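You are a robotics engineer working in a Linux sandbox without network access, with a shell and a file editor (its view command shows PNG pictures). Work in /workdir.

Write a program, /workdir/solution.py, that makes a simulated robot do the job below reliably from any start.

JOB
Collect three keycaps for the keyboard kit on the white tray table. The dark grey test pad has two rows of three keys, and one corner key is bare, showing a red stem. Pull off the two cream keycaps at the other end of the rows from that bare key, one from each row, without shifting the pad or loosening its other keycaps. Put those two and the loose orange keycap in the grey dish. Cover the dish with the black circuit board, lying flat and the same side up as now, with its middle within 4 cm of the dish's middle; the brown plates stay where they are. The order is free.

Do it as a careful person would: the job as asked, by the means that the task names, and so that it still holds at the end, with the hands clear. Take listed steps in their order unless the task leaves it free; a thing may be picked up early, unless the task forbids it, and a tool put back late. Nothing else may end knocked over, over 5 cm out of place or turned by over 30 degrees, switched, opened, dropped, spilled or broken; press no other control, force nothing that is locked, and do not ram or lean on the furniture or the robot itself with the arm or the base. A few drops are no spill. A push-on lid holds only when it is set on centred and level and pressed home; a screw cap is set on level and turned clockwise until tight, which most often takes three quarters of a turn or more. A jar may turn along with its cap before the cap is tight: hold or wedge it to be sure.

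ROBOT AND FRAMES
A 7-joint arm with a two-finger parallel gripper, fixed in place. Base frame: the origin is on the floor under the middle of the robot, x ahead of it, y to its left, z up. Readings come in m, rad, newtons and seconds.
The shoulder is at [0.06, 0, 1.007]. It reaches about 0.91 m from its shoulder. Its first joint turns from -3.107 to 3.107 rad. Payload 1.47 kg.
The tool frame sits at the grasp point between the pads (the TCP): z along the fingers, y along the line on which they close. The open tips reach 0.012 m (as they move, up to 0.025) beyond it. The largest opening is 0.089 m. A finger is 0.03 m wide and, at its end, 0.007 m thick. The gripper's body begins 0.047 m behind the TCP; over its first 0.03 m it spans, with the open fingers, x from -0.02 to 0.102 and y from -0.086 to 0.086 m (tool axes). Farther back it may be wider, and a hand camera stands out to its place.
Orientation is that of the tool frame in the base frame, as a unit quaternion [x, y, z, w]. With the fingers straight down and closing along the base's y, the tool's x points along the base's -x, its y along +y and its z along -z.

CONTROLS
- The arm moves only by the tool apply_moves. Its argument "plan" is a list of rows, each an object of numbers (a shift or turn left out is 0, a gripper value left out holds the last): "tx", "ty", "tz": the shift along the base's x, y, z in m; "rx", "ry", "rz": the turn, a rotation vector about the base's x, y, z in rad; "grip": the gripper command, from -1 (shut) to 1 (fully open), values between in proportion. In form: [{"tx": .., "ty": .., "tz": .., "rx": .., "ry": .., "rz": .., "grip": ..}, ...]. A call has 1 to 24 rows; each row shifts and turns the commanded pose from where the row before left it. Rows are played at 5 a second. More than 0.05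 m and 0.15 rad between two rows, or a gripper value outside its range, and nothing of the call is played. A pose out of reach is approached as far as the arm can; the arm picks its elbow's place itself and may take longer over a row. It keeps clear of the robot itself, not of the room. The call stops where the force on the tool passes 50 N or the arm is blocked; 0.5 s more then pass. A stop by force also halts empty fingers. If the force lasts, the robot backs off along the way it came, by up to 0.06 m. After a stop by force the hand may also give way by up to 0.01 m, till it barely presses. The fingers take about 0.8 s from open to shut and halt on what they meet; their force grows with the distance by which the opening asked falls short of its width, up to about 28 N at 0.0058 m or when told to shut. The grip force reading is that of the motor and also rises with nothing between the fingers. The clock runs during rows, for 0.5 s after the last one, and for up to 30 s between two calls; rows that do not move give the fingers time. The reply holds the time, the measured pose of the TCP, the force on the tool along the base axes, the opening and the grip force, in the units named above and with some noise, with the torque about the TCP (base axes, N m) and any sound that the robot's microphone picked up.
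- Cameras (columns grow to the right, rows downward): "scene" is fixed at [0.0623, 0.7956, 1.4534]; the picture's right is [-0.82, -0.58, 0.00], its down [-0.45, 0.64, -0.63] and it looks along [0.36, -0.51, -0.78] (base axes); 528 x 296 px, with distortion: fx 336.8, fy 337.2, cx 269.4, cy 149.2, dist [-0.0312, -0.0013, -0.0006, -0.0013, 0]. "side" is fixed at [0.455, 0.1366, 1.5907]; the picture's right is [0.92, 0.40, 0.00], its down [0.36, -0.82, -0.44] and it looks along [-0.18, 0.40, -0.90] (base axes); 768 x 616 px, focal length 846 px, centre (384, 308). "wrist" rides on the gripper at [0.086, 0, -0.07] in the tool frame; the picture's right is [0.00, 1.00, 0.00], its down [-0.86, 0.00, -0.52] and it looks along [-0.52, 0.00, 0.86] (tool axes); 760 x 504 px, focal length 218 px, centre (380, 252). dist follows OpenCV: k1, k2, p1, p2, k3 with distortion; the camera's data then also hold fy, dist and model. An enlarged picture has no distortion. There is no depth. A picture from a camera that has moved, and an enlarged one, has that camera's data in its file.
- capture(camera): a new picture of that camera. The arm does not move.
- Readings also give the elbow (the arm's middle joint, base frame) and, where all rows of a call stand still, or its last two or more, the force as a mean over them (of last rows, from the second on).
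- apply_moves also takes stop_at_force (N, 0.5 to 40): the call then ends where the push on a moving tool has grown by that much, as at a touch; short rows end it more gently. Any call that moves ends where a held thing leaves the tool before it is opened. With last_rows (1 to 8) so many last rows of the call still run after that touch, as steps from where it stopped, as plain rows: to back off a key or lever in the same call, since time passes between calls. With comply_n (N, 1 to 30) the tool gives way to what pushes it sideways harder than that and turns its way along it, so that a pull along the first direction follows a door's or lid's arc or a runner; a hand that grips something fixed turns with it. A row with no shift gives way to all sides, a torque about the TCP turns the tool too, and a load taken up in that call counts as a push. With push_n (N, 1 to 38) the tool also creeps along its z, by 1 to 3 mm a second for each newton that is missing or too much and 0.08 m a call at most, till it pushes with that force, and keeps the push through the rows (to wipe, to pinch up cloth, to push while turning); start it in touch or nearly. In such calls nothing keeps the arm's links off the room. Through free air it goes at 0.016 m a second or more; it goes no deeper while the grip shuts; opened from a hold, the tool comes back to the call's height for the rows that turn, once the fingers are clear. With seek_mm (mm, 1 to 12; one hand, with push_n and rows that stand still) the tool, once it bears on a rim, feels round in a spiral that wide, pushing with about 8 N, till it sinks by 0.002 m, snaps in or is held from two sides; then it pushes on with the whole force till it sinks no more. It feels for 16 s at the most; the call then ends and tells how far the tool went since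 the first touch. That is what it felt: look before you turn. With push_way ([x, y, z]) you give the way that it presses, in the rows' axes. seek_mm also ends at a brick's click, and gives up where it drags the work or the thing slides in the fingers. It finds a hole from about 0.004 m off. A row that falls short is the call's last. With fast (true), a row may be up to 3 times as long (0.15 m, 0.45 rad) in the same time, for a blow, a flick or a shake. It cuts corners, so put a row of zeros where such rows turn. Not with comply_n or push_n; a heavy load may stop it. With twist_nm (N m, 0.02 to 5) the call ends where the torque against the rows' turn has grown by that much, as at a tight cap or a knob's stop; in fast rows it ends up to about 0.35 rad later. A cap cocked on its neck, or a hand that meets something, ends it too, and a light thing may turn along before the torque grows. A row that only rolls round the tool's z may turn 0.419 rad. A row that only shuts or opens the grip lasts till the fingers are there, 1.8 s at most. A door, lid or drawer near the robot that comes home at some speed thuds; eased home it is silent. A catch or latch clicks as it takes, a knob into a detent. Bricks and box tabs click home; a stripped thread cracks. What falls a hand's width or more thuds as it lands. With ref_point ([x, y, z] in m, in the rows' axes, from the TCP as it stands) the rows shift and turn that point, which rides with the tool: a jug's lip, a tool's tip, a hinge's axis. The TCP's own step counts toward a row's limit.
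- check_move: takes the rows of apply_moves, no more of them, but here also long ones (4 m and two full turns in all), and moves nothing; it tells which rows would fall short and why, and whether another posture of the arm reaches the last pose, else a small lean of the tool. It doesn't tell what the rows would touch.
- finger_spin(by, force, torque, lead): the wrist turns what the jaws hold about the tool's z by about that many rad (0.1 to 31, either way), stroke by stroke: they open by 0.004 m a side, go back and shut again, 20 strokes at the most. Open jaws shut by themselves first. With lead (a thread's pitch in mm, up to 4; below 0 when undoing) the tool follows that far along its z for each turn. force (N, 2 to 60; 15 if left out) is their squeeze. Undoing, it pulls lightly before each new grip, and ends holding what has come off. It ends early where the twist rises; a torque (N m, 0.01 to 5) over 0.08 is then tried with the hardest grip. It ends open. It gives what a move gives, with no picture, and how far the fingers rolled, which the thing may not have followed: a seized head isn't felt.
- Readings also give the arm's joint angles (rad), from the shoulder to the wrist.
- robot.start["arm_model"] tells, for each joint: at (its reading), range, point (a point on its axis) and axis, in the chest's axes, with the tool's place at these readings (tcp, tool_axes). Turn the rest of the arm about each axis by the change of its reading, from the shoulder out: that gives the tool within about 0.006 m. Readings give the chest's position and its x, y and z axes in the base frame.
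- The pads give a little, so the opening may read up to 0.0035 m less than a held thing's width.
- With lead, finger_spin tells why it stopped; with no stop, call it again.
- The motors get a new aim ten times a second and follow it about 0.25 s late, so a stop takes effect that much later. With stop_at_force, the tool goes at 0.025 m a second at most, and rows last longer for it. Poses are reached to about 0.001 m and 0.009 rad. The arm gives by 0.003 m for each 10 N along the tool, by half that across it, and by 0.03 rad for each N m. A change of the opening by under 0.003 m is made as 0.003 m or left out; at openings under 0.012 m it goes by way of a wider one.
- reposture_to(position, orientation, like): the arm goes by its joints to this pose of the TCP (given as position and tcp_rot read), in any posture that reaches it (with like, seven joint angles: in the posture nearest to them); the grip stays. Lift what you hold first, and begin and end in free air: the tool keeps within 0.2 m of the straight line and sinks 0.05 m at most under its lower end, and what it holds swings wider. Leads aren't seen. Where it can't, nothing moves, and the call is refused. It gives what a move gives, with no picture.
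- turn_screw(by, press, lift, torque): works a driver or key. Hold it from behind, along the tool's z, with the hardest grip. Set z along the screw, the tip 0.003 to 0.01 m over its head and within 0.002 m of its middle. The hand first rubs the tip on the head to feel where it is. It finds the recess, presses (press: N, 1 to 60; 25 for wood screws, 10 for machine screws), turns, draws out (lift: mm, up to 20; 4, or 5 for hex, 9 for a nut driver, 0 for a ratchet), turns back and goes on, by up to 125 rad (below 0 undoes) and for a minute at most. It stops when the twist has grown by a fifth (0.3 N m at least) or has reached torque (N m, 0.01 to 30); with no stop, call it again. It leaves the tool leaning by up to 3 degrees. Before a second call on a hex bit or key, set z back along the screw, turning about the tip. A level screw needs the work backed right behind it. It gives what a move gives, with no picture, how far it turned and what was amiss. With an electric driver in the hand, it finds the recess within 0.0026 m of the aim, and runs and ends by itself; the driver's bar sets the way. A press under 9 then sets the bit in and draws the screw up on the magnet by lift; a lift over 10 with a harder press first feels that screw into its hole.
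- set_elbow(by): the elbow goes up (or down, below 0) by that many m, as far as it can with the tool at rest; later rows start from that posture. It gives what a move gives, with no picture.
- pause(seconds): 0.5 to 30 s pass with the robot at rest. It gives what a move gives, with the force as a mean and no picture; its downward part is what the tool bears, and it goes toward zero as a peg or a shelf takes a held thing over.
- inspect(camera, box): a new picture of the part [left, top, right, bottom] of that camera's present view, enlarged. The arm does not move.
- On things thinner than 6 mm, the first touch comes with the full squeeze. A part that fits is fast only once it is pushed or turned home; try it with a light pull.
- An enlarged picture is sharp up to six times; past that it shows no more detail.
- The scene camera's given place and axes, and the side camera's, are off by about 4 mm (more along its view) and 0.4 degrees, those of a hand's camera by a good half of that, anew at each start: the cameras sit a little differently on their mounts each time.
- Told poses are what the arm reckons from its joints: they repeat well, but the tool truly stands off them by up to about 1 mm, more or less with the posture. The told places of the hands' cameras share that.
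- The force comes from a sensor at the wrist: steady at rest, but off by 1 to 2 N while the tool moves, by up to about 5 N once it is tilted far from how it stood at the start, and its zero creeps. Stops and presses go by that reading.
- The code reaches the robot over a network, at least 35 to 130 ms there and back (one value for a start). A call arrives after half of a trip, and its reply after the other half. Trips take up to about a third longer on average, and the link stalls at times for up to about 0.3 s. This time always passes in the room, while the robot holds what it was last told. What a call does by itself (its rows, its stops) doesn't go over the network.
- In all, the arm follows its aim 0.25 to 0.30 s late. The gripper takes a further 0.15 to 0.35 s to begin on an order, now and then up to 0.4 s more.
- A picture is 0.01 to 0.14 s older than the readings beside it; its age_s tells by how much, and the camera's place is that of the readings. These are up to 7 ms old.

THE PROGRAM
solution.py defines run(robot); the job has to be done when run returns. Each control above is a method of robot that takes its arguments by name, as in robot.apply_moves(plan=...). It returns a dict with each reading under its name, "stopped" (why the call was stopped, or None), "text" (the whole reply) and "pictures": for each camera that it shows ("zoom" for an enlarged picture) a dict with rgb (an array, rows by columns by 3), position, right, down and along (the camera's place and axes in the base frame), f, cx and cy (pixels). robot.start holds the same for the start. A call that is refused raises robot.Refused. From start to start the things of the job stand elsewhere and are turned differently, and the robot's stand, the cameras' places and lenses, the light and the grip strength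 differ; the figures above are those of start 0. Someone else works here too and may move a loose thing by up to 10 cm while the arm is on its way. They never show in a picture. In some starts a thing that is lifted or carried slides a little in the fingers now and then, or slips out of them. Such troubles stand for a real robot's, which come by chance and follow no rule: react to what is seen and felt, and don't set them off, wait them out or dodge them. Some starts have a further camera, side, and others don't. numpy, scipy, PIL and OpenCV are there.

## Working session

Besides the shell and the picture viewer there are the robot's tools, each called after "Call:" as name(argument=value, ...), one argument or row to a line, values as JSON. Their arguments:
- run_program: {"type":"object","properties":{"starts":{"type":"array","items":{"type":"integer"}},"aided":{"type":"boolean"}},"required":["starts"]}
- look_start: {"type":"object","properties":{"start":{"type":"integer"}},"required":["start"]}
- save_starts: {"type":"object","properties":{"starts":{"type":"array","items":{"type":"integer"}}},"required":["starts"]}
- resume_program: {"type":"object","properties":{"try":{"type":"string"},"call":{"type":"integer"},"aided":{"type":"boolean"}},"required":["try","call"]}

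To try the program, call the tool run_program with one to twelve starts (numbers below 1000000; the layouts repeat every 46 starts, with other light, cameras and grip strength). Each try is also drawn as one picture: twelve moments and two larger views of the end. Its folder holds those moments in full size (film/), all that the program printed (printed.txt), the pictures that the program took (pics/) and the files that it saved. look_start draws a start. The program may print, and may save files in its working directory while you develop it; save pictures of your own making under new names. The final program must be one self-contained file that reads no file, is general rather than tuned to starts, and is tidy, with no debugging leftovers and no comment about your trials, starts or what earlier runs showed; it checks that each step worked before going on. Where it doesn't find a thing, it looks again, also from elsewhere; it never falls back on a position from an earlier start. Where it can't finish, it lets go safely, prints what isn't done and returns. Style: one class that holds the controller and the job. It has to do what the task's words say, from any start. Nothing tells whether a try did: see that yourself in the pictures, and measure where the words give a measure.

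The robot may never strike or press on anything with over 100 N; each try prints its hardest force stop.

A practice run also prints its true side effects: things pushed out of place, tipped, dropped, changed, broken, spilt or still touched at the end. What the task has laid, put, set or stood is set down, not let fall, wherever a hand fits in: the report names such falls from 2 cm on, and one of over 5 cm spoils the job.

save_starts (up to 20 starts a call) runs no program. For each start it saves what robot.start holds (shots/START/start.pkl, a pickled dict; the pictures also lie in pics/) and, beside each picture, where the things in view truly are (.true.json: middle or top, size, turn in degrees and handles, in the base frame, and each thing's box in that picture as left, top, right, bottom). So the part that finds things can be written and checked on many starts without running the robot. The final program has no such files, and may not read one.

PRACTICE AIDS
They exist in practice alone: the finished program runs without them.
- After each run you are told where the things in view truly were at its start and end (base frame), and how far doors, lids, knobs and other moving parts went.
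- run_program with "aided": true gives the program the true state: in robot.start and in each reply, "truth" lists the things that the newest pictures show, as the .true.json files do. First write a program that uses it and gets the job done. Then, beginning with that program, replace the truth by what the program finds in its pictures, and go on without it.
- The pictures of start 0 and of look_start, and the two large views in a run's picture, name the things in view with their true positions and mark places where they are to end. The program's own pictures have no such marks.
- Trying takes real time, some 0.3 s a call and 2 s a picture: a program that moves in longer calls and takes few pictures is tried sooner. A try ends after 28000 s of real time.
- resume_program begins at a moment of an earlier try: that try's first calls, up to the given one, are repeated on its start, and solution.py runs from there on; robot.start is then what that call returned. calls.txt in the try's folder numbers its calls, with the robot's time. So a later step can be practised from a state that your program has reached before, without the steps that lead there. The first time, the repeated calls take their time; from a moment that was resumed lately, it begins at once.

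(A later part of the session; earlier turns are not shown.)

```bash
cd /workdir; sed -n 420,830p dev/sol.py
```

```text
            def moved(change):
                return pose[0] + change[:3], Rotation.from_rotvec(change[3:]).as_matrix() @ pose[1]

            def misfit(change):
                middle, axes = moved(change)
                gaps = []
                for view, (pixels, model, across, _) in zip(views, edges):
                    planes = (middle + model[:, 2:] * axes[:, 2], axes)
                    gaps.append(((self.onto_plane(view, pixels, planes) - model[:, :2]) * across).sum(1))
                return np.r_[np.concatenate(gaps) / (0.15 * reach), change / freedom]

            fit = least_squares(misfit, np.zeros(6), loss="cauchy", x_scale=[0.001] * 3 + [0.01] * 3)
            pose = moved(fit.x)
        return (np.abs(fit.fun[:-6]) < 2.5).sum() / sum(edge[3] for edge in edges), pose

    # ------------------------------------------------------ tray, board and dish

    def spot_board(self, view, middle, half, spacing, heights):
        """The board's rough pose in a view, searched at several heights, and its score."""
        return max((self.match_outline(view, BOARD_OUTLINE, self.lifted(middle, height), half, spacing,
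                                       np.radians(np.arange(0, 360, 6)), 0, 1) for height in heights),
                   key=lambda match: match[0])

    def fit_board(self, views, pose, may_tilt=False):
        tilt = 1.0 if may_tilt else 1e-5
        return self.fit_outline(views, BOARD_OUTLINE, pose, 0, 1, BOARD_THICKNESS,
                                np.array([1, 1, 0.05, tilt, tilt, 1]))

    def board_sightings(self):
        """Places that may hold the board: first by the start pictures, then all round."""
        heights = self.position[2] - np.array([0.31, 0.25, 0.19])
        matches = [self.spot_board(self.as_view(picture), self.shoulder(), 0.8, 0.005, heights)
                   for picture in self.robot.start["pictures"].values()]
        for score, pose in sorted(matches, key=lambda match: -match[0]):
            if score > 0.65:
                yield pose[0]
        start = np.arctan2(*(self.position - self.shoulder())[1::-1])
        for turn in (0, 0.6, 1.2, 0.3, -0.6, -1.2):
            yield self.lifted(self.shoulder() + 0.45 * self.yawed(start + turn)[:, 0], heights[1])

    def find_tray(self):
        """Find the board, and from it the tray and the height of its floor."""
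        height = self.position[2]
        for place in self.board_sightings():
            self.move(self.within_reach(self.lifted(place, height)))
            view = self.look()
            score, pose = self.spot_board(view, place, 0.25, 0.004, place[2] + np.arange(-0.06, 0.07, 0.02))
            if score < 0.7:
                continue
            close = self.look(pose[0], 0.13)
            for _ in range(2):
                agreement, pose = self.fit_board([close], pose)
            if agreement < 0.7:
                continue
            self.board = self.plates = pose
            self.level = pose[0][2] - BOARD_HEIGHT
            if self.spot_tray(view):
                return True
        return False

    def spot_tray(self, view):
        outline = self.rounded_box(TRAY_HALF, 0.012)
        score, pose = self.match_outline(view, outline, self.lifted(self.board[0], self.level + TRAY_RIM_HEIGHT),
                                         0.2, 0.004, np.radians(np.arange(0, 180, 2)), 2, -1, 0.6)
        if score > 0.45:
            self.tray = pose
        return score > 0.45

    def fit_tray(self, view):
        """Set the tray's rim right where a view shows it."""
        agreement, pose = self.fit_outline([view], self.rounded_box(TRAY_HALF, 0.012), self.tray, 2, -1, 0.0,
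                                           np.array([0.003, 0.003, 1e-6, 1e-5, 1e-5, 0.002]))
        if agreement > 0.5:
            self.tray = pose

    def masked(self, view, *bodies):
        """A copy of a view in which the pad and any further convex bodies count as not seen."""
        view = dict(view, clear=view["clear"].copy())
        if self.pad:
            middle, axes = self.pad_case()
            corners = self.rounded_box(PAD_HALF + 0.003, 0.004)
            bodies += (middle + np.vstack([self.lifted(corners, z) for z in (0, -PAD_HEIGHT)]) @ axes.T,)
        for body in bodies:
            self.hide(view, body)
        return view

    def board_body(self, pose):
        return pose[0] + self.lifted(BOARD_OUTLINE * [1.03, 1.08]) @ pose[1].T

    def spot_dish(self, view, middle, half, least_seen=0.75, yaws=np.radians(np.arange(0, 180, 3))):
        """The score and the pose of the dish's rim near a place in a view."""
        return self.match_outline(
            self.masked(view, self.board_body(self.board)), self.rounded_box(DISH_HALF, 0.01),
            self.lifted(middle, self.level + DISH_HEIGHT), half, 0.0015, yaws, 1, 0, least_seen)

    def track_dish(self, views):
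        """Follow the dish into the first of some views that shows it.

        Returns how far it lies from where it was last seen, or None if none does.
        """
        middle, axes = self.dish
        for view in views:
            score, pose = self.spot_dish(view, middle, 0.009, 0.45, self.yaw_of(axes) + np.radians(np.arange(-6, 7, 2)))
            if score < 0.85:
                other_score, other = self.spot_dish(view, middle, 0.13, 0.6)
                if other_score > max(score + 0.05, 0.7):
                    score, pose = other_score, other
            if score > 0.62:
                turn = self.wrap(self.yaw_of(pose[1]) - self.yaw_of(axes), np.pi)
                self.dish = pose[0], axes @ self.yawed(turn)
                return np.linalg.norm(pose[0] - middle) + 0.05 * abs(turn)
        return None

    def views_of_dish(self):
        """Pictures that need no move, as when something is held."""
        yield self.look()
        yield from self.fixed_views(self.dish[0], 0.2)

    def dish_sightings(self):
        """Places that may hold the dish: the last one, then those that wide pictures suggest."""
        if self.dish:
            yield self.dish
        for view in self.surveys():
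            score, pose = self.spot_dish(view, self.tray[0], 0.2)
            if score > 0.6:
                yield pose

    def find_dish(self):
        """Find the dish with a free hand and see what it holds. Returns whether it was found."""
        for self.dish in self.dish_sightings():
            for _ in range(3):
                view = self.view_from_above(self.dish[0], 0.09, 0.1)
                drift = self.track_dish([view])
                if drift is None:
                    break
                if drift < 0.02:
                    self.in_dish = self.dish_contents(view)
                    return True
        return False

    def dish_contents(self, view):
        """The places of the caps in the dish, in its own frame; they are lighter than its floor."""
        places = self.grid(self.dish[0] + (DISH_FLOOR + CAP_HEIGHT - DISH_HEIGHT) * UP, 0.06, 0.0005, self.dish[1])
        image, seen = self.sample(view, places)
        inside = seen & (self.box_distance(places, self.dish, DISH_HALF) < -0.003)
        red = cv2.morphologyEx(image[..., 0].astype(np.uint8), cv2.MORPH_CLOSE, np.ones((7, 7)))
        red[~inside] = np.median(red[inside])
        lighter = np.log((red + 8.0) / (cv2.medianBlur(red, 121) + 8.0))
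        scores = cv2.blur(cv2.morphologyEx(lighter, cv2.MORPH_OPEN, np.ones((13, 13))), (23, 23))
        self.last_scores = []
        spots = []
        while scores.max() > 0.25:
            self.last_scores.append(round(float(scores.max()), 2))
            peak = places[scores > scores.max() - 0.01]
            place = peak[np.argmin(np.linalg.norm(peak - np.median(peak, 0), axis=1))]
            spots.append(self.lifted((place - self.dish[0]) @ self.dish[1]))
            scores[np.linalg.norm(places - place, axis=-1) < 0.015] = 0
        return spots

    # ------------------------------------------------------------------- the pad

    @staticmethod
    def redness(image):
        red, green, blue = np.moveaxis(np.log(image + 6), -1, 0)
        return red - np.maximum(green, blue) - 0.8 * np.abs(green - blue)

    def spot_pad(self, view):
        """The pad's rough pose in a wide view, from a red stem beside light caps on a dark case."""
        spacing = 0.001
        places = self.grid(self.lifted(self.tray[0], self.level + PAD_HEIGHT + KEY_HEIGHT), 0.28, spacing)
        image, seen = self.sample(view, places)
        seen &= self.box_distance(places, self.tray, TRAY_HALF) < 0.02
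        red = cv2.GaussianBlur(self.redness(image), (0, 0), 1.2) * seen
        shade = np.log(cv2.blur(image.mean(2), (7, 7)) + 10)
        case = np.array([(x, y) for x in np.arange(-0.03, 0.031, 0.01) for y in (0.028, 0.058)]
                        + [(x, y) for x in (-0.036, 0.036) for y in np.arange(-0.01, 0.03, 0.01)])
        turns = np.array([self.yawed(yaw) for yaw in np.radians(np.arange(0, 360, 3))])
        layout = np.einsum("aij,nj->ani", turns[:, :2, :2], np.vstack([OTHER_KEYS, case]) - BARE_KEY)
        best = (1.0, None)
        for row, column in np.argwhere((red == cv2.dilate(red, np.ones((9, 9)))) & (red > 0.25)):
            for nudge in self.grid(np.zeros(3), 0.002, 0.002).reshape(-1, 3):
                index = np.round((layout + nudge[:2]) / spacing).astype(int) + (column, row)
                index = np.clip(index, 0, len(shade) - 1)
                caps, dark = np.split(shade[index[..., 1], index[..., 0]], [len(OTHER_KEYS)], 1)
                scores = ((caps.min(1) + caps.mean(1)) / 2 - np.percentile(dark, 90, axis=1)
                          + min(red[row, column], 0.5))
                if scores.max() > best[0]:
                    axes = turns[np.argmax(scores)]
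                    best = (scores.max(), (places[row, column] + nudge - axes @ self.lifted(BARE_KEY), axes))
        return best[1]

    def find_legends(self, view):
        """The pixels of the digits that a view shows on the pad, and their keys."""
        spacing = 0.00015
        places = self.grid(self.pad[0], 0.042, spacing, self.pad[1])
        image, seen = self.sample(view, places)
        shade = cv2.GaussianBlur(image.mean(2), (0, 0), 1.0)
        paper = cv2.morphologyEx(shade, cv2.MORPH_CLOSE, cv2.getStructuringElement(cv2.MORPH_ELLIPSE, (17, 17)))
        ink = 1 - shade / (paper + 1)
        count, labels, stats, _ = cv2.connectedComponentsWithStats((ink > 0.22).astype(np.uint8))
        light, digits = np.percentile(paper, 90), []
        for label in range(1, count):
            width, height = stats[label, 2:4] * spacing
            if 0.0025 < width < 0.008 and 0.0045 < height < 0.009 and stats[label, 4] * spacing ** 2 > 4e-6:
                blot = cv2.dilate((labels == label).astype(np.uint8), np.ones((5, 5), np.uint8)) > 0
                ground = paper[blot]
                if ground.min() > 0.6 * ground.max() and ground.mean() > 0.45 * light and seen[blot].all():
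                    digits.append(np.average(places[blot], 0, np.maximum(ink[blot] - 0.08, 0)))
        keys = np.vstack([END_KEYS, OTHER_KEYS])
        offsets = ((np.reshape(digits, (-1, 3)) - self.pad[0]) @ self.pad[1])[:, None, :2] - keys
        pairs = max((np.argwhere(np.linalg.norm(offsets - shift, axis=2) < 0.003)
                     for shift in offsets.reshape(-1, 2) if np.linalg.norm(shift) < KEY_PITCH / 2),
                    key=len, default=np.zeros((0, 2), int))
        return self.project(view, np.reshape(digits, (-1, 3))[pairs[:, 0]]), keys[pairs[:, 1]]

    def fit_pad(self, sightings):
        """Fit the pad's pose together with the wrist camera's true place on its mount.

        Returns the usual misfit of the digits, the pose and the change to the camera.
        """
        def moved(change):
            return self.pad[0] + change[6:9], Rotation.from_rotvec(change[9:]).as_matrix() @ self.pad[1]

        def misfit(change):
            gaps = [self.onto_plane(self.corrected(view, change[:6]), pixels, moved(change)) - keys
                    for view, pixels, keys in sightings]
            return np.r_[np.vstack(gaps).ravel() / 0.0002,
                         (self.camera_fix + change[:6]) / ([0.002] * 3 + [0.004] * 3)]

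        fit = least_squares(misfit, np.zeros(12), x_scale=0.001)
        fit = least_squares(misfit, fit.x, x_scale=0.001, loss="cauchy", f_scale=1.5)
        return 0.0002 * np.median(np.abs(fit.fun[:-6])), moved(fit.x), fit.x[:6]

    def measure_pad(self):
        """Look at the keys from three sides; this also calibrates the wrist camera."""
        middle, yaw = self.pad[0], self.yaw_of(self.pad[1])
        side = min((1, -1), key=lambda side: self.wrist_turn(middle, yaw)[1]
                   + 9 * self.crosses_stop(middle, yaw, side * np.pi))
        sightings = []
        for turn, height in ((0, 0.12), (0, 0.06), (np.pi / 2, 0.06), (np.pi, 0.06)):
            self.travel(self.within_reach(middle + height * UP), self.tool(self.yawed(yaw + side * turn)))
            view = self.look(middle, 0.05)
            pixels, keys = self.find_legends(view)
            if len(keys) >= 3:
                sightings.append((view, pixels, keys))
        if len(sightings) < 3:
            return False
        misfit, pose, change = self.fit_pad(sightings)
        if misfit > 0.0004:
            return False
        self.pad = pose
        self.camera_fix = self.camera_fix + change
        return True

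    def crosses_stop(self, position, heading, turn):
        """Whether the last joint would meet its stop in a turn that starts at a heading."""
        joint = self.wrap(np.arctan2(*(position - self.shoulder())[1::-1]) - heading - np.pi)
        return abs(joint - turn) > np.pi

    def track_pad(self, view, least):
        """Follow a small shift of the pad in a close view. Returns whether it is still there."""
        pixels, keys = self.find_legends(view)
        if len(keys) < least:
            return False
        shifts = self.onto_plane(view, pixels, self.pad) - keys
        shift = np.median(shifts, axis=0)
        if np.linalg.norm(shift) > 0.005 or np.median(np.linalg.norm(shifts - shift, axis=1)) > 0.0008:
            return False
        self.pad = self.pad[0] + self.pad[1] @ self.lifted(shift), self.pad[1]
        return True

    def find_pad(self):
        """Find and measure the pad. Returns a close view of its keys, or None."""
        if self.pad:
            view = self.view_from_above(self.pad[0], 0.08, 0.05, self.pad[1])
            if self.track_pad(view, 3):
                return view
        for wide in self.surveys():
            self.pad = self.spot_pad(wide)
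            if self.pad and self.measure_pad():
                return self.look(self.pad[0], 0.05)
        self.pad = None
        return None

    def capped_ends(self, view):
        """The end keys whose red stems do not show."""
        def red_area(key):
            stem = self.pad[0] + self.pad[1] @ self.lifted(key, -0.006)
            image, _ = self.sample(view, self.grid(stem, 0.007, 0.0005, self.pad[1]))
            return (self.redness(image) > 0.35).sum() * 0.0005 ** 2

        return [key for key in END_KEYS if red_area(key) < 0.3 * red_area(BARE_KEY)]

    def plan_pull(self, capped, failed):
        """Choose an end key, the free side of it that the hand leans to, and the lean.

        Beside another cap, only a strong lean lets one finger past the top edge
        while the other gets below the skirt.
        """
        along, across, normal = self.pad[1].T
        options = []
        for key in capped:
            top, side = self.pad[0] + self.pad[1] @ self.lifted(key), np.sign(key[1])
            leans = [26] if len(capped) == 2 else [15, 12, 9]
            ways = [(side * across, -along, lean, 0.1 * side + abs(lean - leans[0]) / 2) for lean in leans]
            for outward, aside, lean, cost in ways + [(-along, side * across, 26, 2)]:
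                lean = np.radians(lean)
                pointing = -np.cos(lean) * normal - np.sin(lean) * outward
                cost += 1000 * max(self.overreach(top - 0.035 * pointing, pointing), 0)
                cost += sum(1.5 for old, way in failed if (old == key).all() and way @ outward > 0.9)
                options.append((cost, key, outward, aside, lean))
        return min(options, key=lambda option: option[0])[1:]

    def pinch_cap(self, key, outward, aside, lean):
        """Pinch a seated cap with a leaning hand whose lower fingertip stands on the pad's case.

        Returns whether the cap is held.
        """
        normal, opening = self.pad[1][:, 2], 0.0225
        tilt = Rotation.from_rotvec(lean * np.cross(normal, outward))
        pointing, closing = tilt.apply(-normal), tilt.apply(outward)
        middle = (CAP_WIDTH - CAP_TOP_WIDTH) / 4 * np.cos(lean) + CAP_HEIGHT / 2 * np.sin(lean)
        corner = middle + opening / 2 + FINGER_THICKNESS
        depth = (KEY_HEIGHT - corner * np.sin(lean)) / np.cos(lean) + 0.0006

        def tips():
            return (self.pad[0] + self.pad[1] @ self.lifted(key) + 0.007 * aside
                    + middle * closing + depth * pointing)

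        def short_of(distance):
            return tips() - (distance + self.tip_reach(opening)) * pointing

        axes = np.array([aside, np.cross(normal, aside), normal]).T
        rotation = tilt * self.tool(min((axes, axes @ self.yawed(np.pi)), key=lambda choice: (
            self.wrist_turn(tips(), self.yaw_of(choice))[1] + 5 * (choice[:, 0] @ aside < 0))))
        self.set_opening(opening)
        if not (self.move(short_of(0.03), rotation, step=0.02, tolerance=0.0015)
                and self.track_pad(self.look(self.pad[0], 0.045), 2)
                and self.move(short_of(depth + 0.003), rotation, step=0.008, tolerance=0.0007)):
            return False
        self.free_force = self.force()
        error = self.touch_down(tips(), -pointing, 0.005)
        if not -0.0045 < error < 0.003:
            return False
        self.play([self.row(((opening - CAP_WIDTH) / 2 * np.tan(lean) + 0.0002) * pointing)])
        self.set_opening(0.011)
        if 0.0145 < self.opening < 0.0205:
            return True
        self.set_opening(opening)
        return False

    def rock_cap_loose(self, outward, angle):
        """Lever the pinched cap about the fingertip on the case, then draw it off its stem.

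        Returns whether it came free of the pad.
        """
        normal, start, rotation = self.pad[1][:, 2], self.position, self.rotation
        turn, cap = angle * np.cross(normal, outward), self.tips
        closing = self.rotation.apply([0, 1, 0])
        closing *= np.sign(closing @ outward)
        self.pivot(cap + (self.opening / 2 + FINGER_THICKNESS) * closing, turn, np.zeros(3), 4)
        self.pivot(cap + 0.003 * normal, -turn, 0.002 * normal, 3)
        self.play([self.row(0.0015 * normal)] * 3)
        if (self.force() - self.free_force) @ normal > -1.4:
            return True
        self.move(start, rotation, step=0.001, tolerance=0.0007)
        return False

    def pull_cap(self, capped, failed):
        """Pull one end cap. Returns whether it hangs in the upright hand, clear of the keys."""
        key, outward, aside, lean = self.plan_pull(capped, failed)
        failed.append((key, outward))
        pulled = self.pinch_cap(key, outward, aside, lean)
        if pulled and not any(self.rock_cap_loose(outward, np.radians(angle)) for angle in (5, 8)):
            self.set_opening(0.0225)
            pulled = False
        if not pulled:
            self.move(self.position - 0.025 * self.rotation.apply(UP), step=0.008)
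            return False
        self.move(self.position + (self.carry_height() + 0.004 - self.tips[2]) * UP, step=0.005)
        self.move(self.lifted(self.tips, self.carry_height() + self.tip_reach(self.opening)),
                  self.tool(self.yawed(self.heading)), step=0.02)
        return self.holds_cap()

    def carry_height(self):
        """A height for the fingertips that lets a held cap just clear the keys."""
        if self.pad is None:
            return self.level + PAD_HEIGHT + KEY_HEIGHT + 0.011
        corners = self.pad[0] + self.lifted(self.rounded_box(KEY_PITCH * np.array([1.5, 1]), 0)) @ self.pad[1].T
        return corners[:, 2].max() + 0.011

    # ---------------------------------------------------------------- loose caps

    @staticmethod
    def orangeness(image):
        red, green, blue = np.moveaxis(np.log(image + 8), -1, 0)
        return np.minimum(red - blue, 3.5 * (red - green)) - 2 * np.maximum(red - green - 0.85, 0)

    def pad_case(self):
        return self.pad[0] + self.pad[1] @ (PAD_MIDDLE - KEY_HEIGHT * UP), self.pad[1]

    def floor_at(self, point):
        """The height of whatever a small thing at this place lies on."""
        if self.dish and self.box_distance(point, self.dish, DISH_HALF) < 0:
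            return self.level + DISH_FLOOR
        if self.pad and self.box_distance(point, self.pad_case(), PAD_HALF) < 0:
            middle, axes = self.pad_case()
            return middle[2] - (point - middle)[:2] @ axes[:2, 2] / axes[2, 2]
        if self.box_distance(point, self.plates, PLATES_HALF) < -0.004:
            return self.level + BOARD_HEIGHT
```

```bash
cd /workdir; sed -n 830,1200p dev/sol.py; cat dev/hook.py; cat dev/lg.sh; cat dev/build.sh
```

```text
            return self.level + BOARD_HEIGHT
        return self.level

    def clearance(self, points, floor, others):
        """The distance of points from everything that stands higher than a floor."""
        things = [(-self.box_distance(points, self.tray, TRAY_HALF - TRAY_RIM_WIDTH), TRAY_RIM_HEIGHT),
                  (self.box_distance(points, self.plates, PLATES_HALF), BOARD_HEIGHT)]
        if self.dish:
            wall = np.maximum(self.box_distance(points, self.dish, DISH_HALF + 0.001),
                              -self.box_distance(points, self.dish, DISH_HALF - DISH_WALL))
            things.append((wall, DISH_HEIGHT))
        if self.pad:
            things += [(self.box_distance(points, self.pad_case(), PAD_HALF), PAD_HEIGHT),
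                       (self.box_distance(points, self.pad, KEY_PITCH * np.array([1.5, 1])), np.inf)]
        things += [(np.linalg.norm(points[..., :2] - other[:2], axis=-1) - 0.012, np.inf) for other in others]
        return np.min([distance for distance, height in things if self.level + height > floor + 0.002], 0)

    def finger_prints(self, opening):
        """Points along the edges of both fingertips, in the frame that tool() takes."""
        return np.array([(x, side * y, 0) for x in np.linspace(-0.5, 0.5, 7) * FINGER_WIDTH for side in (1, -1)
                         for y in (opening / 2, opening / 2 + FINGER_THICKNESS)])

    def spot_orange(self, view):
        """The orange cap's rough place in a wide view, or None."""
        places = self.grid(self.lifted(self.tray[0], self.level + 0.006), 0.25, 0.001)
        image, seen = self.sample(view, places)
        colour = cv2.blur(self.orangeness(image), (7, 7))
        ring = cv2.getStructuringElement(cv2.MORPH_ELLIPSE, (47, 47)).astype(np.float32)
        ring[7:-7, 7:-7] = 0
        scores = cv2.erode(colour, np.ones((5, 5))) - cv2.filter2D(colour, -1, ring / ring.sum())
        scores *= seen & (self.box_distance(places, self.tray, TRAY_HALF) < -0.01)
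        return places[np.unravel_index(np.argmax(scores), scores.shape)] if scores.max() > 0.55 else None

    def fit_cap(self, view, places, blot, floor):
        """Fit a cap's silhouette to a blot. Returns the overlap, the cap's foot and its yaw."""
        spacing, eye = np.linalg.norm(places[0, 1] - places[0, 0]), view["position"]
        corners = np.array([(x * width / 2, y * width / 2, z) for x in (1, -1) for y in (1, -1)
                            for width, z in ((CAP_WIDTH, 0), (CAP_TOP_WIDTH, CAP_HEIGHT))])
        start = self.lifted(places[blot].mean(0), floor)

        def mismatch(guess):
            rays = start + self.lifted(guess) / 1000 + corners @ self.yawed(guess[2] / 10).T - eye
            flat = eye[:2] + rays[:, :2] * (places[0, 0, 2] - eye[2]) / rays[:, 2:]
            hull = cv2.convexHull(np.round((flat - places[0, 0, :2]) / spacing * 16).astype(np.int32))
            shape = cv2.fillConvexPoly(np.zeros(blot.shape, np.uint8), hull, 1, cv2.LINE_8, 4) > 0
            return 1 - (shape & blot).sum() / (shape | blot).sum()

        guess = min((np.array([0, 0, turn]) for turn in np.arange(0, 15.7, 1.5)), key=mismatch)
        fit = minimize(mismatch, guess, method="Nelder-Mead", options={
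            "initial_simplex": guess + 1.5 * np.eye(4, 3, -1), "xatol": 0.05, "fatol": 1e-3})
        return 1 - fit.fun, start + self.lifted(fit.x) / 1000, fit.x[2] / 10

    def measure_orange(self, view, near):
        """The orange cap's foot and yaw in a close view, or None."""
        floor = self.floor_at(near)
        places = self.grid(self.lifted(near, floor + CAP_HEIGHT / 2), 0.035, 0.0003)
        image, seen = self.sample(view, places)
        colour = cv2.GaussianBlur(self.orangeness(image), (0, 0), 1) * seen
        colour *= self.box_distance(places, self.tray, TRAY_HALF) < -0.003
        blots = (colour > max(0.6 * np.percentile(colour, 98) + 0.1, 0.6)).astype(np.uint8)
        blots = cv2.morphologyEx(blots, cv2.MORPH_OPEN, np.ones((5, 5), np.uint8))
        contours = cv2.findContours(blots, cv2.RETR_EXTERNAL, cv2.CHAIN_APPROX_SIMPLE)[0]
        if not contours:
            return None
        blot = cv2.drawContours(np.zeros_like(blots), [max(contours, key=cv2.contourArea)], 0, 1, -1) > 0
        overlap, foot, yaw = self.fit_cap(view, places, blot, floor)
        return (foot, yaw) if overlap > 0.65 else None

    def plan_grasp(self, foot, yaw, others, failed):
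        """The grasp nearest to square and centred that leaves room for the fingers."""
        best = (np.inf,)
        for quarter in range(4):
            effort = 0.3 * self.wrist_turn(foot, yaw + quarter * np.pi / 2)[1]
            for skew in np.radians(np.arange(-45, 46, 5)):
                axes = self.yawed(yaw + quarter * np.pi / 2 + skew)
                opening = CAP_WIDTH * (np.cos(skew) + abs(np.sin(skew))) + 0.008
                for offset in np.arange(-0.01, 0.0101, 0.002):
                    place = foot + offset * axes[:, 0]
                    room = self.clearance(place + self.finger_prints(opening) @ axes.T, foot[2], others).min()
                    cost = (effort + 12 * abs(skew) + 400 * abs(offset) + 5000 * max(0.003 - room, 0)
                            + 100 * max(0.01 - room, 0) + 5000 * max(self.overreach(place + 0.025 * UP), 0))
                    cost += sum(20 for spot, turn in failed if np.linalg.norm(spot - place) < 0.005
                                and abs(self.wrap(turn - self.yaw_of(axes), np.pi)) < 0.3)
                    if cost < best[0]:
                        best = (cost, place, axes, opening)
        return best[1:]

    def pick_cap(self, near, measure, failed):
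        """Pick up the loose cap near a place. Returns whether it hangs in the fingers."""
        view = self.view_from_above(near, 0.07, 0.06)
        self.fit_tray(view)
        cap = measure(view, near)
        for _ in range(3):
            if cap is None:
                return False
            place, axes, opening = self.plan_grasp(*cap, [], failed)
            self.set_opening(0.06)
            if not self.travel(self.lifted(place, self.carry_height() + 0.03), self.tool(axes)):
                failed.append((place, self.yaw_of(axes)))
                return False
            planned, cap = cap, measure(self.look(cap[0], 0.045), cap[0])
            if cap is not None and np.linalg.norm(cap[0] - planned[0]) < 0.004:
                break
        else:
            return False
        failed.append((place, self.yaw_of(axes)))
        place = place + axes[:, 1] * ((cap[0] - planned[0]) @ axes[:, 1])
        self.set_opening(opening)
        self.move(place + (0.022 + self.tip_reach(opening)) * UP, self.tool(axes), step=0.01, tolerance=0.0007)
        if self.touch_down(place) > 0.004:
            return False
        self.play([self.row(0.0008 * UP)])
        self.set_opening(0)
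        if not self.holds_cap():
            self.set_opening(opening)
            return False
        self.move(self.lifted(self.position, self.carry_height() + self.tip_reach(self.opening)), step=0.008)
        return self.holds_cap()

    def plan_release(self, opening):
        """The free place in the dish, in its own frame, and the tool's axes for letting go there."""
        middle, frame = self.dish
        others = [middle + frame @ spot for spot in self.in_dish]
        footprint = np.vstack([self.finger_prints(opening), self.finger_prints(0)])
        best = (np.inf,)
        for quarter in range(4):
            axes = frame @ self.yawed(quarter * np.pi / 2)
            effort = self.wrist_turn(middle, self.yaw_of(axes))[1]
            for spot in self.grid(np.zeros(3), 0.036, 0.003).reshape(-1, 3):
                place = middle + frame @ spot
                room = self.clearance(place + footprint @ axes.T, self.level + DISH_FLOOR, others).min()
                cost = (effort + 2000 * max(0.009 - room, 0) + 5000 * max(self.overreach(place + 0.03 * UP), 0)
                        - (0 if others else 60 * np.linalg.norm(spot)))
                if cost < best[0] and self.box_distance(place, self.dish, DISH_HALF) < -0.015:
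                    best = (cost, spot, axes)
        return best[1:]

    def carry(self, place, axes):
        """Take a held cap to above a place, low unless the pad's cord and plug are in the way."""
        height = self.carry_height()
        if self.pad:
            lead = self.pad[0] + self.pad[1] @ LEAD_MIDDLE, self.pad[1]
            if self.box_distance(np.linspace(self.position, place, 30), lead, LEAD_HALF).min() < 0.015:
                height = max(height, self.level + LEAD_HEIGHT + 0.006)
        height += self.tip_reach(self.opening)
        self.move(self.lifted(self.position, height), step=0.01)
        return self.holds_cap() and self.move(self.lifted(place, height), self.tool(axes), step=0.025)

    def holds_cap(self):
        return self.opening > 0.006

    def put_in_dish(self):
        """Carry the held cap to the dish and set it down. Returns the last place of the cap."""
        release = self.opening + 0.007
        for attempt in range(5):
            spot, axes = self.plan_release(release)
            arrived = self.carry(self.dish[0] + self.dish[1] @ spot, axes)
            if not self.holds_cap():
                return self.tips
            drift = self.track_dish(self.views_of_dish())
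            if drift is None:
                self.move(self.position, self.tool(self.yawed(self.heading + np.pi)))
                drift = self.track_dish([self.look()])
            if arrived and drift is not None and drift < 0.006:
                break
        self.touch_down(self.lifted(self.position, self.level + DISH_FLOOR), doubt=0.008)
        self.set_opening(release)
        self.move(self.position + 0.03 * UP, step=0.01)
        return self.tips

    # ----------------------------------------------------------------- the board

    def measure_board(self):
        """Measure the board's whole pose from two sides. Returns whether it was seen well."""
        middle, axes = self.board
        axes = self.easiest(middle, self.yawed(self.yaw_of(axes)))
        views = []
        for side in sorted((1, -1), key=lambda side: side * axes[:, 1] @ (middle - self.position)):
            place = middle + 0.02 * axes[:, 0] + side * 0.04 * axes[:, 1] + 0.12 * UP
            self.travel(self.within_reach(place), self.tool(axes))
            views.append(self.look(middle, 0.125))
        score, pose = self.spot_board(views[1], middle, 0.04, 0.002, self.level + np.array([0.005, 0.018]))
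        if score < 0.55:
            return False
        for _ in range(3):
            agreement, pose = self.fit_board(views, pose, may_tilt=True)
        if agreement > 0.6:
            self.board = pose
        return agreement > 0.6

    def find_board(self):
        if self.measure_board():
            return True
        for view in self.surveys():
            score, pose = self.spot_board(view, self.tray[0], 0.2, 0.003, self.level + np.array([0.005, 0.018]))
            if score > 0.65:
                self.board = pose
                if self.measure_board():
                    return True
        return False

    def lift_board(self, along):
        """Pinch the board by its long edges and lift it off the plates. Returns whether it is held.

        The hand leans a little: one finger comes down on the ledge that the plates leave along the
        straight edge, the other passes the plates and takes the stepped edge with its whole face.
        """
        middle, axes = self.board
        if self.tilt_of(axes) < np.radians(2):
            axes = self.yawed(self.yaw_of(axes))
        lengthwise, across, normal = axes.T
        spot, lean = middle + along * lengthwise, np.radians(2)
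        rotation = self.tool(self.easiest(spot, axes))
        self.set_opening(0.06)
        if not self.travel(spot + (0.025 + self.tip_reach(0.06)) * normal, rotation):
            return False
        view = self.look()
        agreement, pose = self.fit_board([view], (middle, axes))
        if agreement < 0.6 or np.linalg.norm((pose[0] - middle)[:2]) > 0.004:
            return False
        self.track_dish([view])
        self.move(spot + (0.008 + self.tip_reach(0.06)) * normal, rotation, step=0.01)
        error = self.touch_down(spot, normal)
        self.play([self.row(0.004 * normal)])
        if abs(error) > 0.0045:
            return False
        middle, spot = middle + error * normal, spot + error * normal
        rotation = Rotation.from_rotvec(-lean * lengthwise) * rotation
        tips = spot + 0.003 * across - (0.0006 + FULL_OPENING / 2 * np.tan(lean)) * normal
        self.set_opening(FULL_OPENING)
        self.move(tips + 0.005 * normal - self.tip_reach(FULL_OPENING) * rotation.apply(UP), rotation, 0.003, 0.0006)
        if self.feel(-normal, (self.tips - tips) @ normal, 0.0008):
            return False
        self.set_opening(BOARD_WIDTH - 0.008)
        if not self.holds_board():
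            self.set_opening(FULL_OPENING)
            return False
        middle = middle + ((self.tips - middle) @ across) * across
        self.grasp = self.rotation.inv().apply(middle - self.position), self.rotation.inv().as_matrix() @ axes
        rise = max(self.level + DISH_HEIGHT + 0.008 - self.tips[2], 0.006)
        self.play([self.row(rise * part * UP) for part in (0.15, 0.25, 0.3, 0.3)])
        return self.holds_board()

    def holds_board(self):
        return abs(self.opening - BOARD_WIDTH) < 0.003

    def held_board(self):
        return self.position + self.rotation.apply(self.grasp[0]), self.rotation.as_matrix() @ self.grasp[1]

    def plan_cover(self, axes):
        """Where to grip a board along its length, where to lay its middle, and how it is turned there."""
        middle, frame = self.dish
        frame = frame @ self.yawed(np.pi * (frame[:, 0] @ axes[:, 0] < 0))
        height = self.level + DISH_HEIGHT + 0.025
        points = self.lifted(self.along_outline(BOARD_OUTLINE, 0.01)[0])

        def cost(choice):
            along, shift = choice
            place = middle + shift * frame[:, 0]
            room = self.clearance(place + points @ frame.T, self.level + DISH_HEIGHT, []).min()
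            return (abs(along - 0.003) + abs(shift) + 10 * max(0.004 - room, 0)
                    + 20 * max(self.overreach(self.lifted(place + along * frame[:, 0], height)), 0))

        grips = np.arange(-0.045, 0.036, 0.004) if self.grasp is None else [-self.grasp[0] @ self.grasp[1][:, 0]]
        along, shift = min(((along, shift) for along in grips for shift in np.arange(-0.021, 0.022, 0.003)), key=cost)
        return along, middle + shift * frame[:, 0], frame

    def lay_board(self):
        """Carry the board just above the rim and set it down on the dish."""
        for _ in range(4):
            along, place, frame = self.plan_cover(self.held_board()[1])
            rotation = Rotation.from_matrix(frame @ self.grasp[1].T)
            self.move(self.lifted(place - rotation.apply(self.grasp[0]), self.position[2]), rotation, step=0.02)
            self.board = self.held_board()
            if not self.holds_board():
                return
            drift = self.track_dish(self.views_of_dish())
            if drift is None or drift < 0.01:
                break
        self.feel(-UP, self.tips[2] - self.level - DISH_HEIGHT + 0.006, 0.0015)
        self.board = self.held_board()
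        self.set_opening(BOARD_WIDTH + 0.006)
        self.move(self.position + 0.02 * UP, step=0.005)

    def dish_is_covered(self):
        middle, axes = self.board
        return (np.linalg.norm((middle - self.dish[0])[:2]) < 0.032 and self.tilt_of(axes) < np.radians(3)
                and abs(middle[2] - self.dish[0][2] - BOARD_THICKNESS) < 0.004)

    # ------------------------------------------------------------------- the job

    def deliver(self):
        """Put the held cap in the dish. Returns whether the dish then holds one more."""
        before = len(self.in_dish)
        self.put_in_dish()
        return self.find_dish() and len(self.in_dish) > before

    def collect_cream_caps(self):
        failed = []
        for attempt in range(9):
            view = self.find_pad()
            if view is None:
                return False
            capped = self.capped_ends(view)
            if not capped:
                return True
            if self.pull_cap(capped, failed):
                self.deliver()
        return False

    def collect_orange_cap(self):
        failed = []
        for attempt in range(6):
            near = next((place for place in map(self.spot_orange, self.surveys()) if place is not None), None)
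            if near is None:
                return False
            if self.box_distance(near, self.dish, DISH_HALF) < 0:
                return True
            if self.pick_cap(near, self.measure_orange, failed) and self.deliver():
                return True
        return False

    def cover_dish(self):
        for attempt in range(5):
            self.grasp = None
            if not self.find_board():
                return False
            if attempt:
                self.track_dish(self.views_of_dish())
                if self.dish_is_covered():
                    return True
            if self.lift_board(self.plan_cover(self.board[1])[0]):
                self.lay_board()
        return False

    def work(self):
        """Do the steps of the job. Returns what is left undone, or None."""
        if not self.find_tray():
            return "the tray with the circuit board was not found"
        if self.find_pad() is None:
            return "the test pad was not found"
        if not self.find_dish():
            return "the dish was not found"
        if not self.collect_cream_caps():
            return "the two cream keycaps are not both off the pad"
        if not self.collect_orange_cap():
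            return "the orange keycap is not in the dish"
        if len(self.in_dish) < 3:
            return "the dish does not hold all three keycaps"
        if not self.cover_dish():
            return "the board does not lie flat on the middle of the dish"
        return None

    def withdraw(self):
        if self.level is not None:
            self.move(self.within_reach(self.lifted(self.position, max(self.level + 0.2, self.position[2]))))

    def run(self):
        undone = self.work()
        self.withdraw()
        print(f"Not done: {undone}." if undone else "Done.")


def run(robot):
    KeycapJob(robot).run()


# ======================= practice-only logging =======================
import time as _time, traceback as _tb
_LOG = open("log.txt", "w")
def _fmt(v):
    if isinstance(v, dict): return "view" if "rgb" in v else str(list(v))
    if isinstance(v, Rotation): return "R(%.0f,tilt %.1f)" % (np.degrees(KeycapJob.yaw_of((v*FINGERS_DOWN.inv()).as_matrix())), np.degrees(KeycapJob.tilt_of((v*FINGERS_DOWN.inv()).as_matrix())))
    if isinstance(v, np.ndarray):
        if v.shape == (3, 3): return "A(%.1f,tilt %.1f)" % (np.degrees(KeycapJob.yaw_of(v)), np.degrees(KeycapJob.tilt_of(v)))
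        return str(np.round(v, 4).tolist()) if v.size < 8 else "arr%s" % (v.shape,)
    if isinstance(v, (tuple, list)): return "(" + ",".join(_fmt(x) for x in v[:8]) + ")"
    if isinstance(v, (float, np.floating)): return "%.4f" % v
    return str(v)[:40]
class _Spy:
    WATCH = ("orange keycap", "grey test dish", "black circuit board", "six-key test pad", "keycap one", "keycap four", "keycap two", "keycap five", "brown stepped plate")
    def __init__(s, robot):
        s._r = robot; s.start = dict(robot.start)
        if "wrist" not in (s.start.get("pictures") or {}): s.start["pictures"] = {c: robot.capture(camera=c)["pictures"][c] for c in ("wrist", "scene")}
        s.start.setdefault("chest position", [0, 0, 1.0069])
        s.Refused = robot.Refused; s.n = 0; s.T = {}; s.see(robot.start)
    def see(s, o):
        for t in o.get("truth", []) or []:
            if t["name"] in s.WATCH and "centre" in t and not ("plate" in t["name"] and t["centre"][2] < 0.7425):
                v = (t["centre"], t.get("yaw"), t.get("tilt")); old = s.T.get(t["name"])
                if old is None or np.abs(np.subtract(old[0], v[0])).max() > 0.0011 or abs((old[2] or 0)-(v[2] or 0)) > 1:
                    print("      TRUTH", t["name"], v, file=_LOG); s.T[t["name"]] = v
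    def __getattr__(s, name):
        f = getattr(s._r, name)
        def call(**kw):
            o = f(**kw); s.n += 1
            if "position" in o:
                print("    #%d %s%s t%.0f p%s F%s M%s w%.4f g%.0f j7 %.2f%s%s" % (s.n, name[:5], len(kw.get("plan", [])) or "", o["clock"], o["position"], o.get("mean force", o["ft_force"]), o["wrist_torque"], o["gripper_width"], o["gripper_force"], o["joint angles"][6],
                      " STOP " + o["stopped"][:60] if o["stopped"] else "", "".join(" SOUND %s" % v for k, v in o.items() if "sound" in k or "heard" in k)), file=_LOG, flush=True)
            else: print("    #%d %s %s" % (s.n, name, kw), file=_LOG, flush=True)
            s.see(o); return o
        return call
def _trace(name):
    f = getattr(KeycapJob, name)
    def g(self, *a, **k):
        r = f(self, *a, **k); print("%s -> %s" % (name, _fmt(r)), file=_LOG, flush=True); return r
    setattr(KeycapJob, name, g)
for _n in """match_outline fit_outline spot_pad fit_pad measure_pad capped_ends track_pad plan_pull pinch_cap rock_cap_loose pull_cap spot_orange fit_cap plan_grasp pick_cap plan_release
 put_in_dish track_dish touch_down measure_board lift_board plan_cover lay_board dish_is_covered find_tray dish_contents find_dish deliver carry""".split():
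    if hasattr(KeycapJob, _n): _trace(_n)
def run(robot):
    job = KeycapJob(_Spy(robot))
    try: globals().get("_main", KeycapJob.run)(job)
    except Exception: print("".join(l for l in _tb.format_exc().splitlines(True) if "solution.py" in l or not l.startswith(" ")))
    print("t=%.0f calls=%d level=%s" % (job.reading["clock"], job.robot.n, job.level))
#!/bin/sh
# usage: lg.sh run [from_call to_call]  : compact log
r=$(ls -d /workdir/runs/$1* | tail -1)
if [ -z "$2" ]; then awk '/^    #/{n=$1; if ($0 ~ /SOUND|left the tool/) {s=$0; sub(/.*(SOUND|STOP)/,"",s); print "   " n " " substr(s,1,50)}; next} /^match_outline|^fit_outline/{next} {print n, $0}' $r/log.txt | cut -c1-170
else awk -v a=$2 -v b=$3 '/^    #/{n=substr($1,2)+0} n>=a && n<=b' $r/log.txt | sed 's/stopped in row/row/; s/the force on the tool changed by as much/touch/' | cut -c1-190; fi
#!/bin/sh
# usage: build.sh [extra.py]  -> solution.py with logging
cd /workdir; cat dev/sol.py dev/hook.py $1 > solution.py; python3 -m py_compile solution.py && echo built
```

```bash
cd /workdir; sh dev/build.sh
```

```text
built
```

Call:
run_program(
  starts=[2],
  aided=true,
)

```text
start 2: the program ran to its end; ended at 131 s after 98 calls; force stops 0; side effects: none; picture: runs/032_start2/film.png
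truly, at the start (base frame, m): keycap four middle [0.501, 0.415, 0.765], turned 0.0 degrees; test dish top [0.405, 0.5, 0.744], turned -90.0 degrees; keycap one middle [0.501, 0.434, 0.765], turned 0.0 degrees; orange keycap middle [0.409, 0.385, 0.744], turned -156.0 degrees; black circuit board middle [0.287, 0.518, 0.747], turned -90.0 degrees; grey test dish middle [0.405, 0.5, 0.749], turned -90.0 degrees; six-key test pad middle [0.52, 0.45, 0.751], turned 0.0 degrees; keycap five middle [0.52, 0.415, 0.765], turned 0.0 degrees; keycap two middle [0.52, 0.434, 0.765], turned 0.0 degrees; test key six middle [0.539, 0.415, 0.762], slid to -0.0 (shut 0.0, open 0.004); keycap three middle [0.539, 0.434, 0.765], turned 0.0 degrees; brown stepped plate middle [0.286, 0.516, 0.744], turned -90.0 degrees; brown stepped plate middle [0.286, 0.516, 0.741], turned -90.0 degrees; six-key test pad cord middle [0.53, 0.535, 0.766]; six-key test pad plug middle [0.52, 0.6, 0.761], turned 0.0 degrees; flat pin box middle [0.656, 0.418, 0.703], turned -110.0 degrees
truly, at the end (base frame, m): keycap four middle [0.403, 0.535, 0.748], turned 4.0 degrees; test dish top [0.405, 0.5, 0.744], turned -90.0 degrees; keycap one middle [0.401, 0.488, 0.748], turned -18.0 degrees; orange keycap middle [0.401, 0.455, 0.748], turned 87.0 degrees; black circuit board middle [0.287, 0.518, 0.747], turned -90.0 degrees; grey test dish middle [0.405, 0.5, 0.749], turned -90.0 degrees; six-key test pad middle [0.52, 0.451, 0.751], turned -1.0 degrees; test key one middle [0.501, 0.435, 0.762], slid to -0.0 (shut 0.0, open 0.004); brown stepped plate middle [0.286, 0.516, 0.744], turned -90.0 degrees; brown stepped plate middle [0.286, 0.516, 0.741], turned -90.0 degrees; test key four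 middle [0.501, 0.416, 0.762], slid to -0.0 (shut 0.0, open 0.004); keycap two middle [0.52, 0.435, 0.765], turned -1.0 degrees; keycap five middle [0.52, 0.416, 0.765], turned -1.0 degrees; six-key test pad cord middle [0.53, 0.536, 0.766]; keycap three middle [0.539, 0.435, 0.765], turned -1.0 degrees; test key six middle [0.539, 0.416, 0.762], slid to -0.0 (shut 0.0, open 0.004)
truly, parts that move: test key six slides from 0 (shut) to 4 (open) mm: -0 at the start, -0 to -0 on the way, -0 at the end; test key four slides from 0 (shut) to 4 (open) mm: -0 at the start, -0 to -0 on the way, -0 at the end; test key one slides from 0 (shut) to 4 (open) mm: -0 at the start, -0 to -0 on the way, -0 at the end
Not done: the dish does not hold all three keycaps.
t=131 calls=98 level=0.7391679233695144
```

```bash
cd /workdir; sh dev/lg.sh 032; ls runs/032_start2/pics | tail -20
```

```text
       TRUTH keycap four ([0.501, 0.415, 0.765], 0.0, 0)
       TRUTH keycap one ([0.501, 0.434, 0.765], 0.0, 0)
       TRUTH orange keycap ([0.409, 0.385, 0.744], -156.0, 0)
       TRUTH black circuit board ([0.287, 0.518, 0.747], -90.0, 0)
       TRUTH grey test dish ([0.405, 0.5, 0.749], -90.0, 0)
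       TRUTH six-key test pad ([0.52, 0.45, 0.751], 0.0, 0)
       TRUTH keycap five ([0.52, 0.415, 0.765], 0.0, 0)
       TRUTH keycap two ([0.52, 0.434, 0.765], 0.0, 0)
       TRUTH brown stepped plate ([0.286, 0.516, 0.744], -90.0, 0)
#3 find_tray -> True
#5 spot_pad -> ([0.5182, 0.4256, 0.7692],A(6.0,tilt 0.0))
#13 fit_pad -> (0.0001,([0.5208, 0.4253, 0.769],A(0.2,tilt 0.6)),[-0.0015, -0.0004, -0.0001, 0.0024, -0.0008, -0.0001])
#13 measure_pad -> True
#18 track_dish -> 0.0030
#18 dish_contents -> ()
#18 find_dish -> True
#20 track_pad -> True
#20 capped_ends -> ([-0.019, -0.0095],[-0.019, 0.0095])
#20 plan_pull -> ([-0.019, -0.0095],[0.004, -0.9999, -0.0093],[-1.0, -0.004, -0.0051],0.4538)
#23 track_pad -> True
#28 touch_down -> 0.0011
#30 pinch_cap -> True
   #31  pop
#31       TRUTH keycap four ([0.501, 0.416, 0.766], 0.0, 5)
#32       TRUTH keycap four ([0.501, 0.415, 0.767], 0.0, 0)
#33       TRUTH keycap four ([0.501, 0.416, 0.772], 0.0, 0)
#34 rock_cap_loose -> True
#35       TRUTH keycap four ([0.501, 0.416, 0.787], 0.0, 0)
#36       TRUTH keycap four ([0.501, 0.417, 0.782], 0.0, 27)
#36 pull_cap -> True
#36 plan_release -> ([0.018, -0.015, 0.0],A(180.0,tilt 0.0))
#37       TRUTH keycap four ([0.427, 0.52, 0.781], -1.0, 27)
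#37 carry -> True
#38 track_dish -> 0.0015
#39       TRUTH keycap four ([0.427, 0.52, 0.753], -1.0, 27)
#40 touch_down -> 0.0070
#41       TRUTH keycap four ([0.428, 0.518, 0.748], -1.0, 0)
#42 put_in_dish -> [0.4202, 0.5193, 0.7804]
#45 track_dish -> 0.0015
#45 dish_contents -> ([0.014, -0.0225, 0.0])
#45 find_dish -> True
#45 deliver -> True
#47 track_pad -> True
#47 capped_ends -> ([-0.019, 0.0095])
#47 plan_pull -> ([-0.019, 0.0095],[-0.004, 0.9999, 0.0093],[-1.0, -0.004, -0.0051],0.2618)
#50 track_pad -> True
#55 touch_down -> 0.0012
#57 pinch_cap -> True
   #58  pop
#58       TRUTH keycap one ([0.501, 0.436, 0.766], -1.0, 5)
#59       TRUTH keycap one ([0.501, 0.435, 0.768], 0.0, 0)
#60       TRUTH keycap one ([0.501, 0.435, 0.773], 0.0, 0)
#61 rock_cap_loose -> True
#62       TRUTH keycap one ([0.501, 0.435, 0.79], 0.0, 0)
#63       TRUTH keycap one ([0.5, 0.434, 0.785], 0.0, 14)
#63 pull_cap -> True
#63 plan_release -> ([-0.018, 0.012, 0.0],A(180.0,tilt 0.0))
#64       TRUTH keycap one ([0.401, 0.482, 0.785], 0.0, 15)
#64 carry -> True
#65 track_dish -> 0.0021
#66       TRUTH keycap one ([0.4, 0.482, 0.757], 0.0, 15)
#67       TRUTH keycap one ([0.401, 0.483, 0.751], 0.0, 15)
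#67 touch_down -> 0.0025
#68       TRUTH keycap one ([0.401, 0.483, 0.748], 0.0, 0)
#69 put_in_dish -> [0.3938, 0.4828, 0.7754]
#72 track_dish -> 0.0015
#72 dish_contents -> ([-0.019, 0.006, 0.0],[0.0145, -0.0215, 0.0])
#72 find_dish -> True
#72 deliver -> True
#74 track_pad -> True
#74 capped_ends -> ()
#76 spot_orange -> [0.4091, 0.3891, 0.7452]
#79 fit_cap -> (0.8911,[0.4104, 0.3858, 0.7392],0.5050)
#79 plan_grasp -> ([0.4094, 0.3876, 0.7392],A(118.9,tilt 0.0),0.0260)
#84 fit_cap -> (0.8484,[0.4101, 0.3853, 0.7392],0.3423)
#88 touch_down -> 0.0013
#91       TRUTH orange keycap ([0.409, 0.386, 0.782], -151.0, 0)
#91 pick_cap -> True
#91 plan_release -> ([0.021, 0.015, 0.0],A(180.0,tilt 0.0))
   #92  thud
#92       TRUTH keycap four ([0.403, 0.535, 0.748], 4.0, 0)
#92       TRUTH keycap one ([0.401, 0.488, 0.748], -18.0, 0)
#92       TRUTH orange keycap ([0.401, 0.455, 0.748], 87.0, 180)
#93 carry -> True
#93 put_in_dish -> [0.3917, 0.522, 0.7815]
#96 track_dish -> 0.0000
#96 dish_contents -> ([-0.013, 0.0055, 0.0],[0.0305, 0.0035, 0.0])
#96 find_dish -> True
#96 deliver -> False
#98 spot_orange -> [0.4021, 0.4516, 0.7452]
057_zoom.json
057_zoom.png
061_zoom.json
061_zoom.png
080_wrist.json
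080_wrist.png
089_zoom.json
089_zoom.png
091_zoom.json
091_zoom.png
093_wrist.json
093_wrist.png
097_zoom.json
097_zoom.png
103_zoom.json
103_zoom.png
117_zoom.json
117_zoom.png
119_wrist.json
119_wrist.png
```

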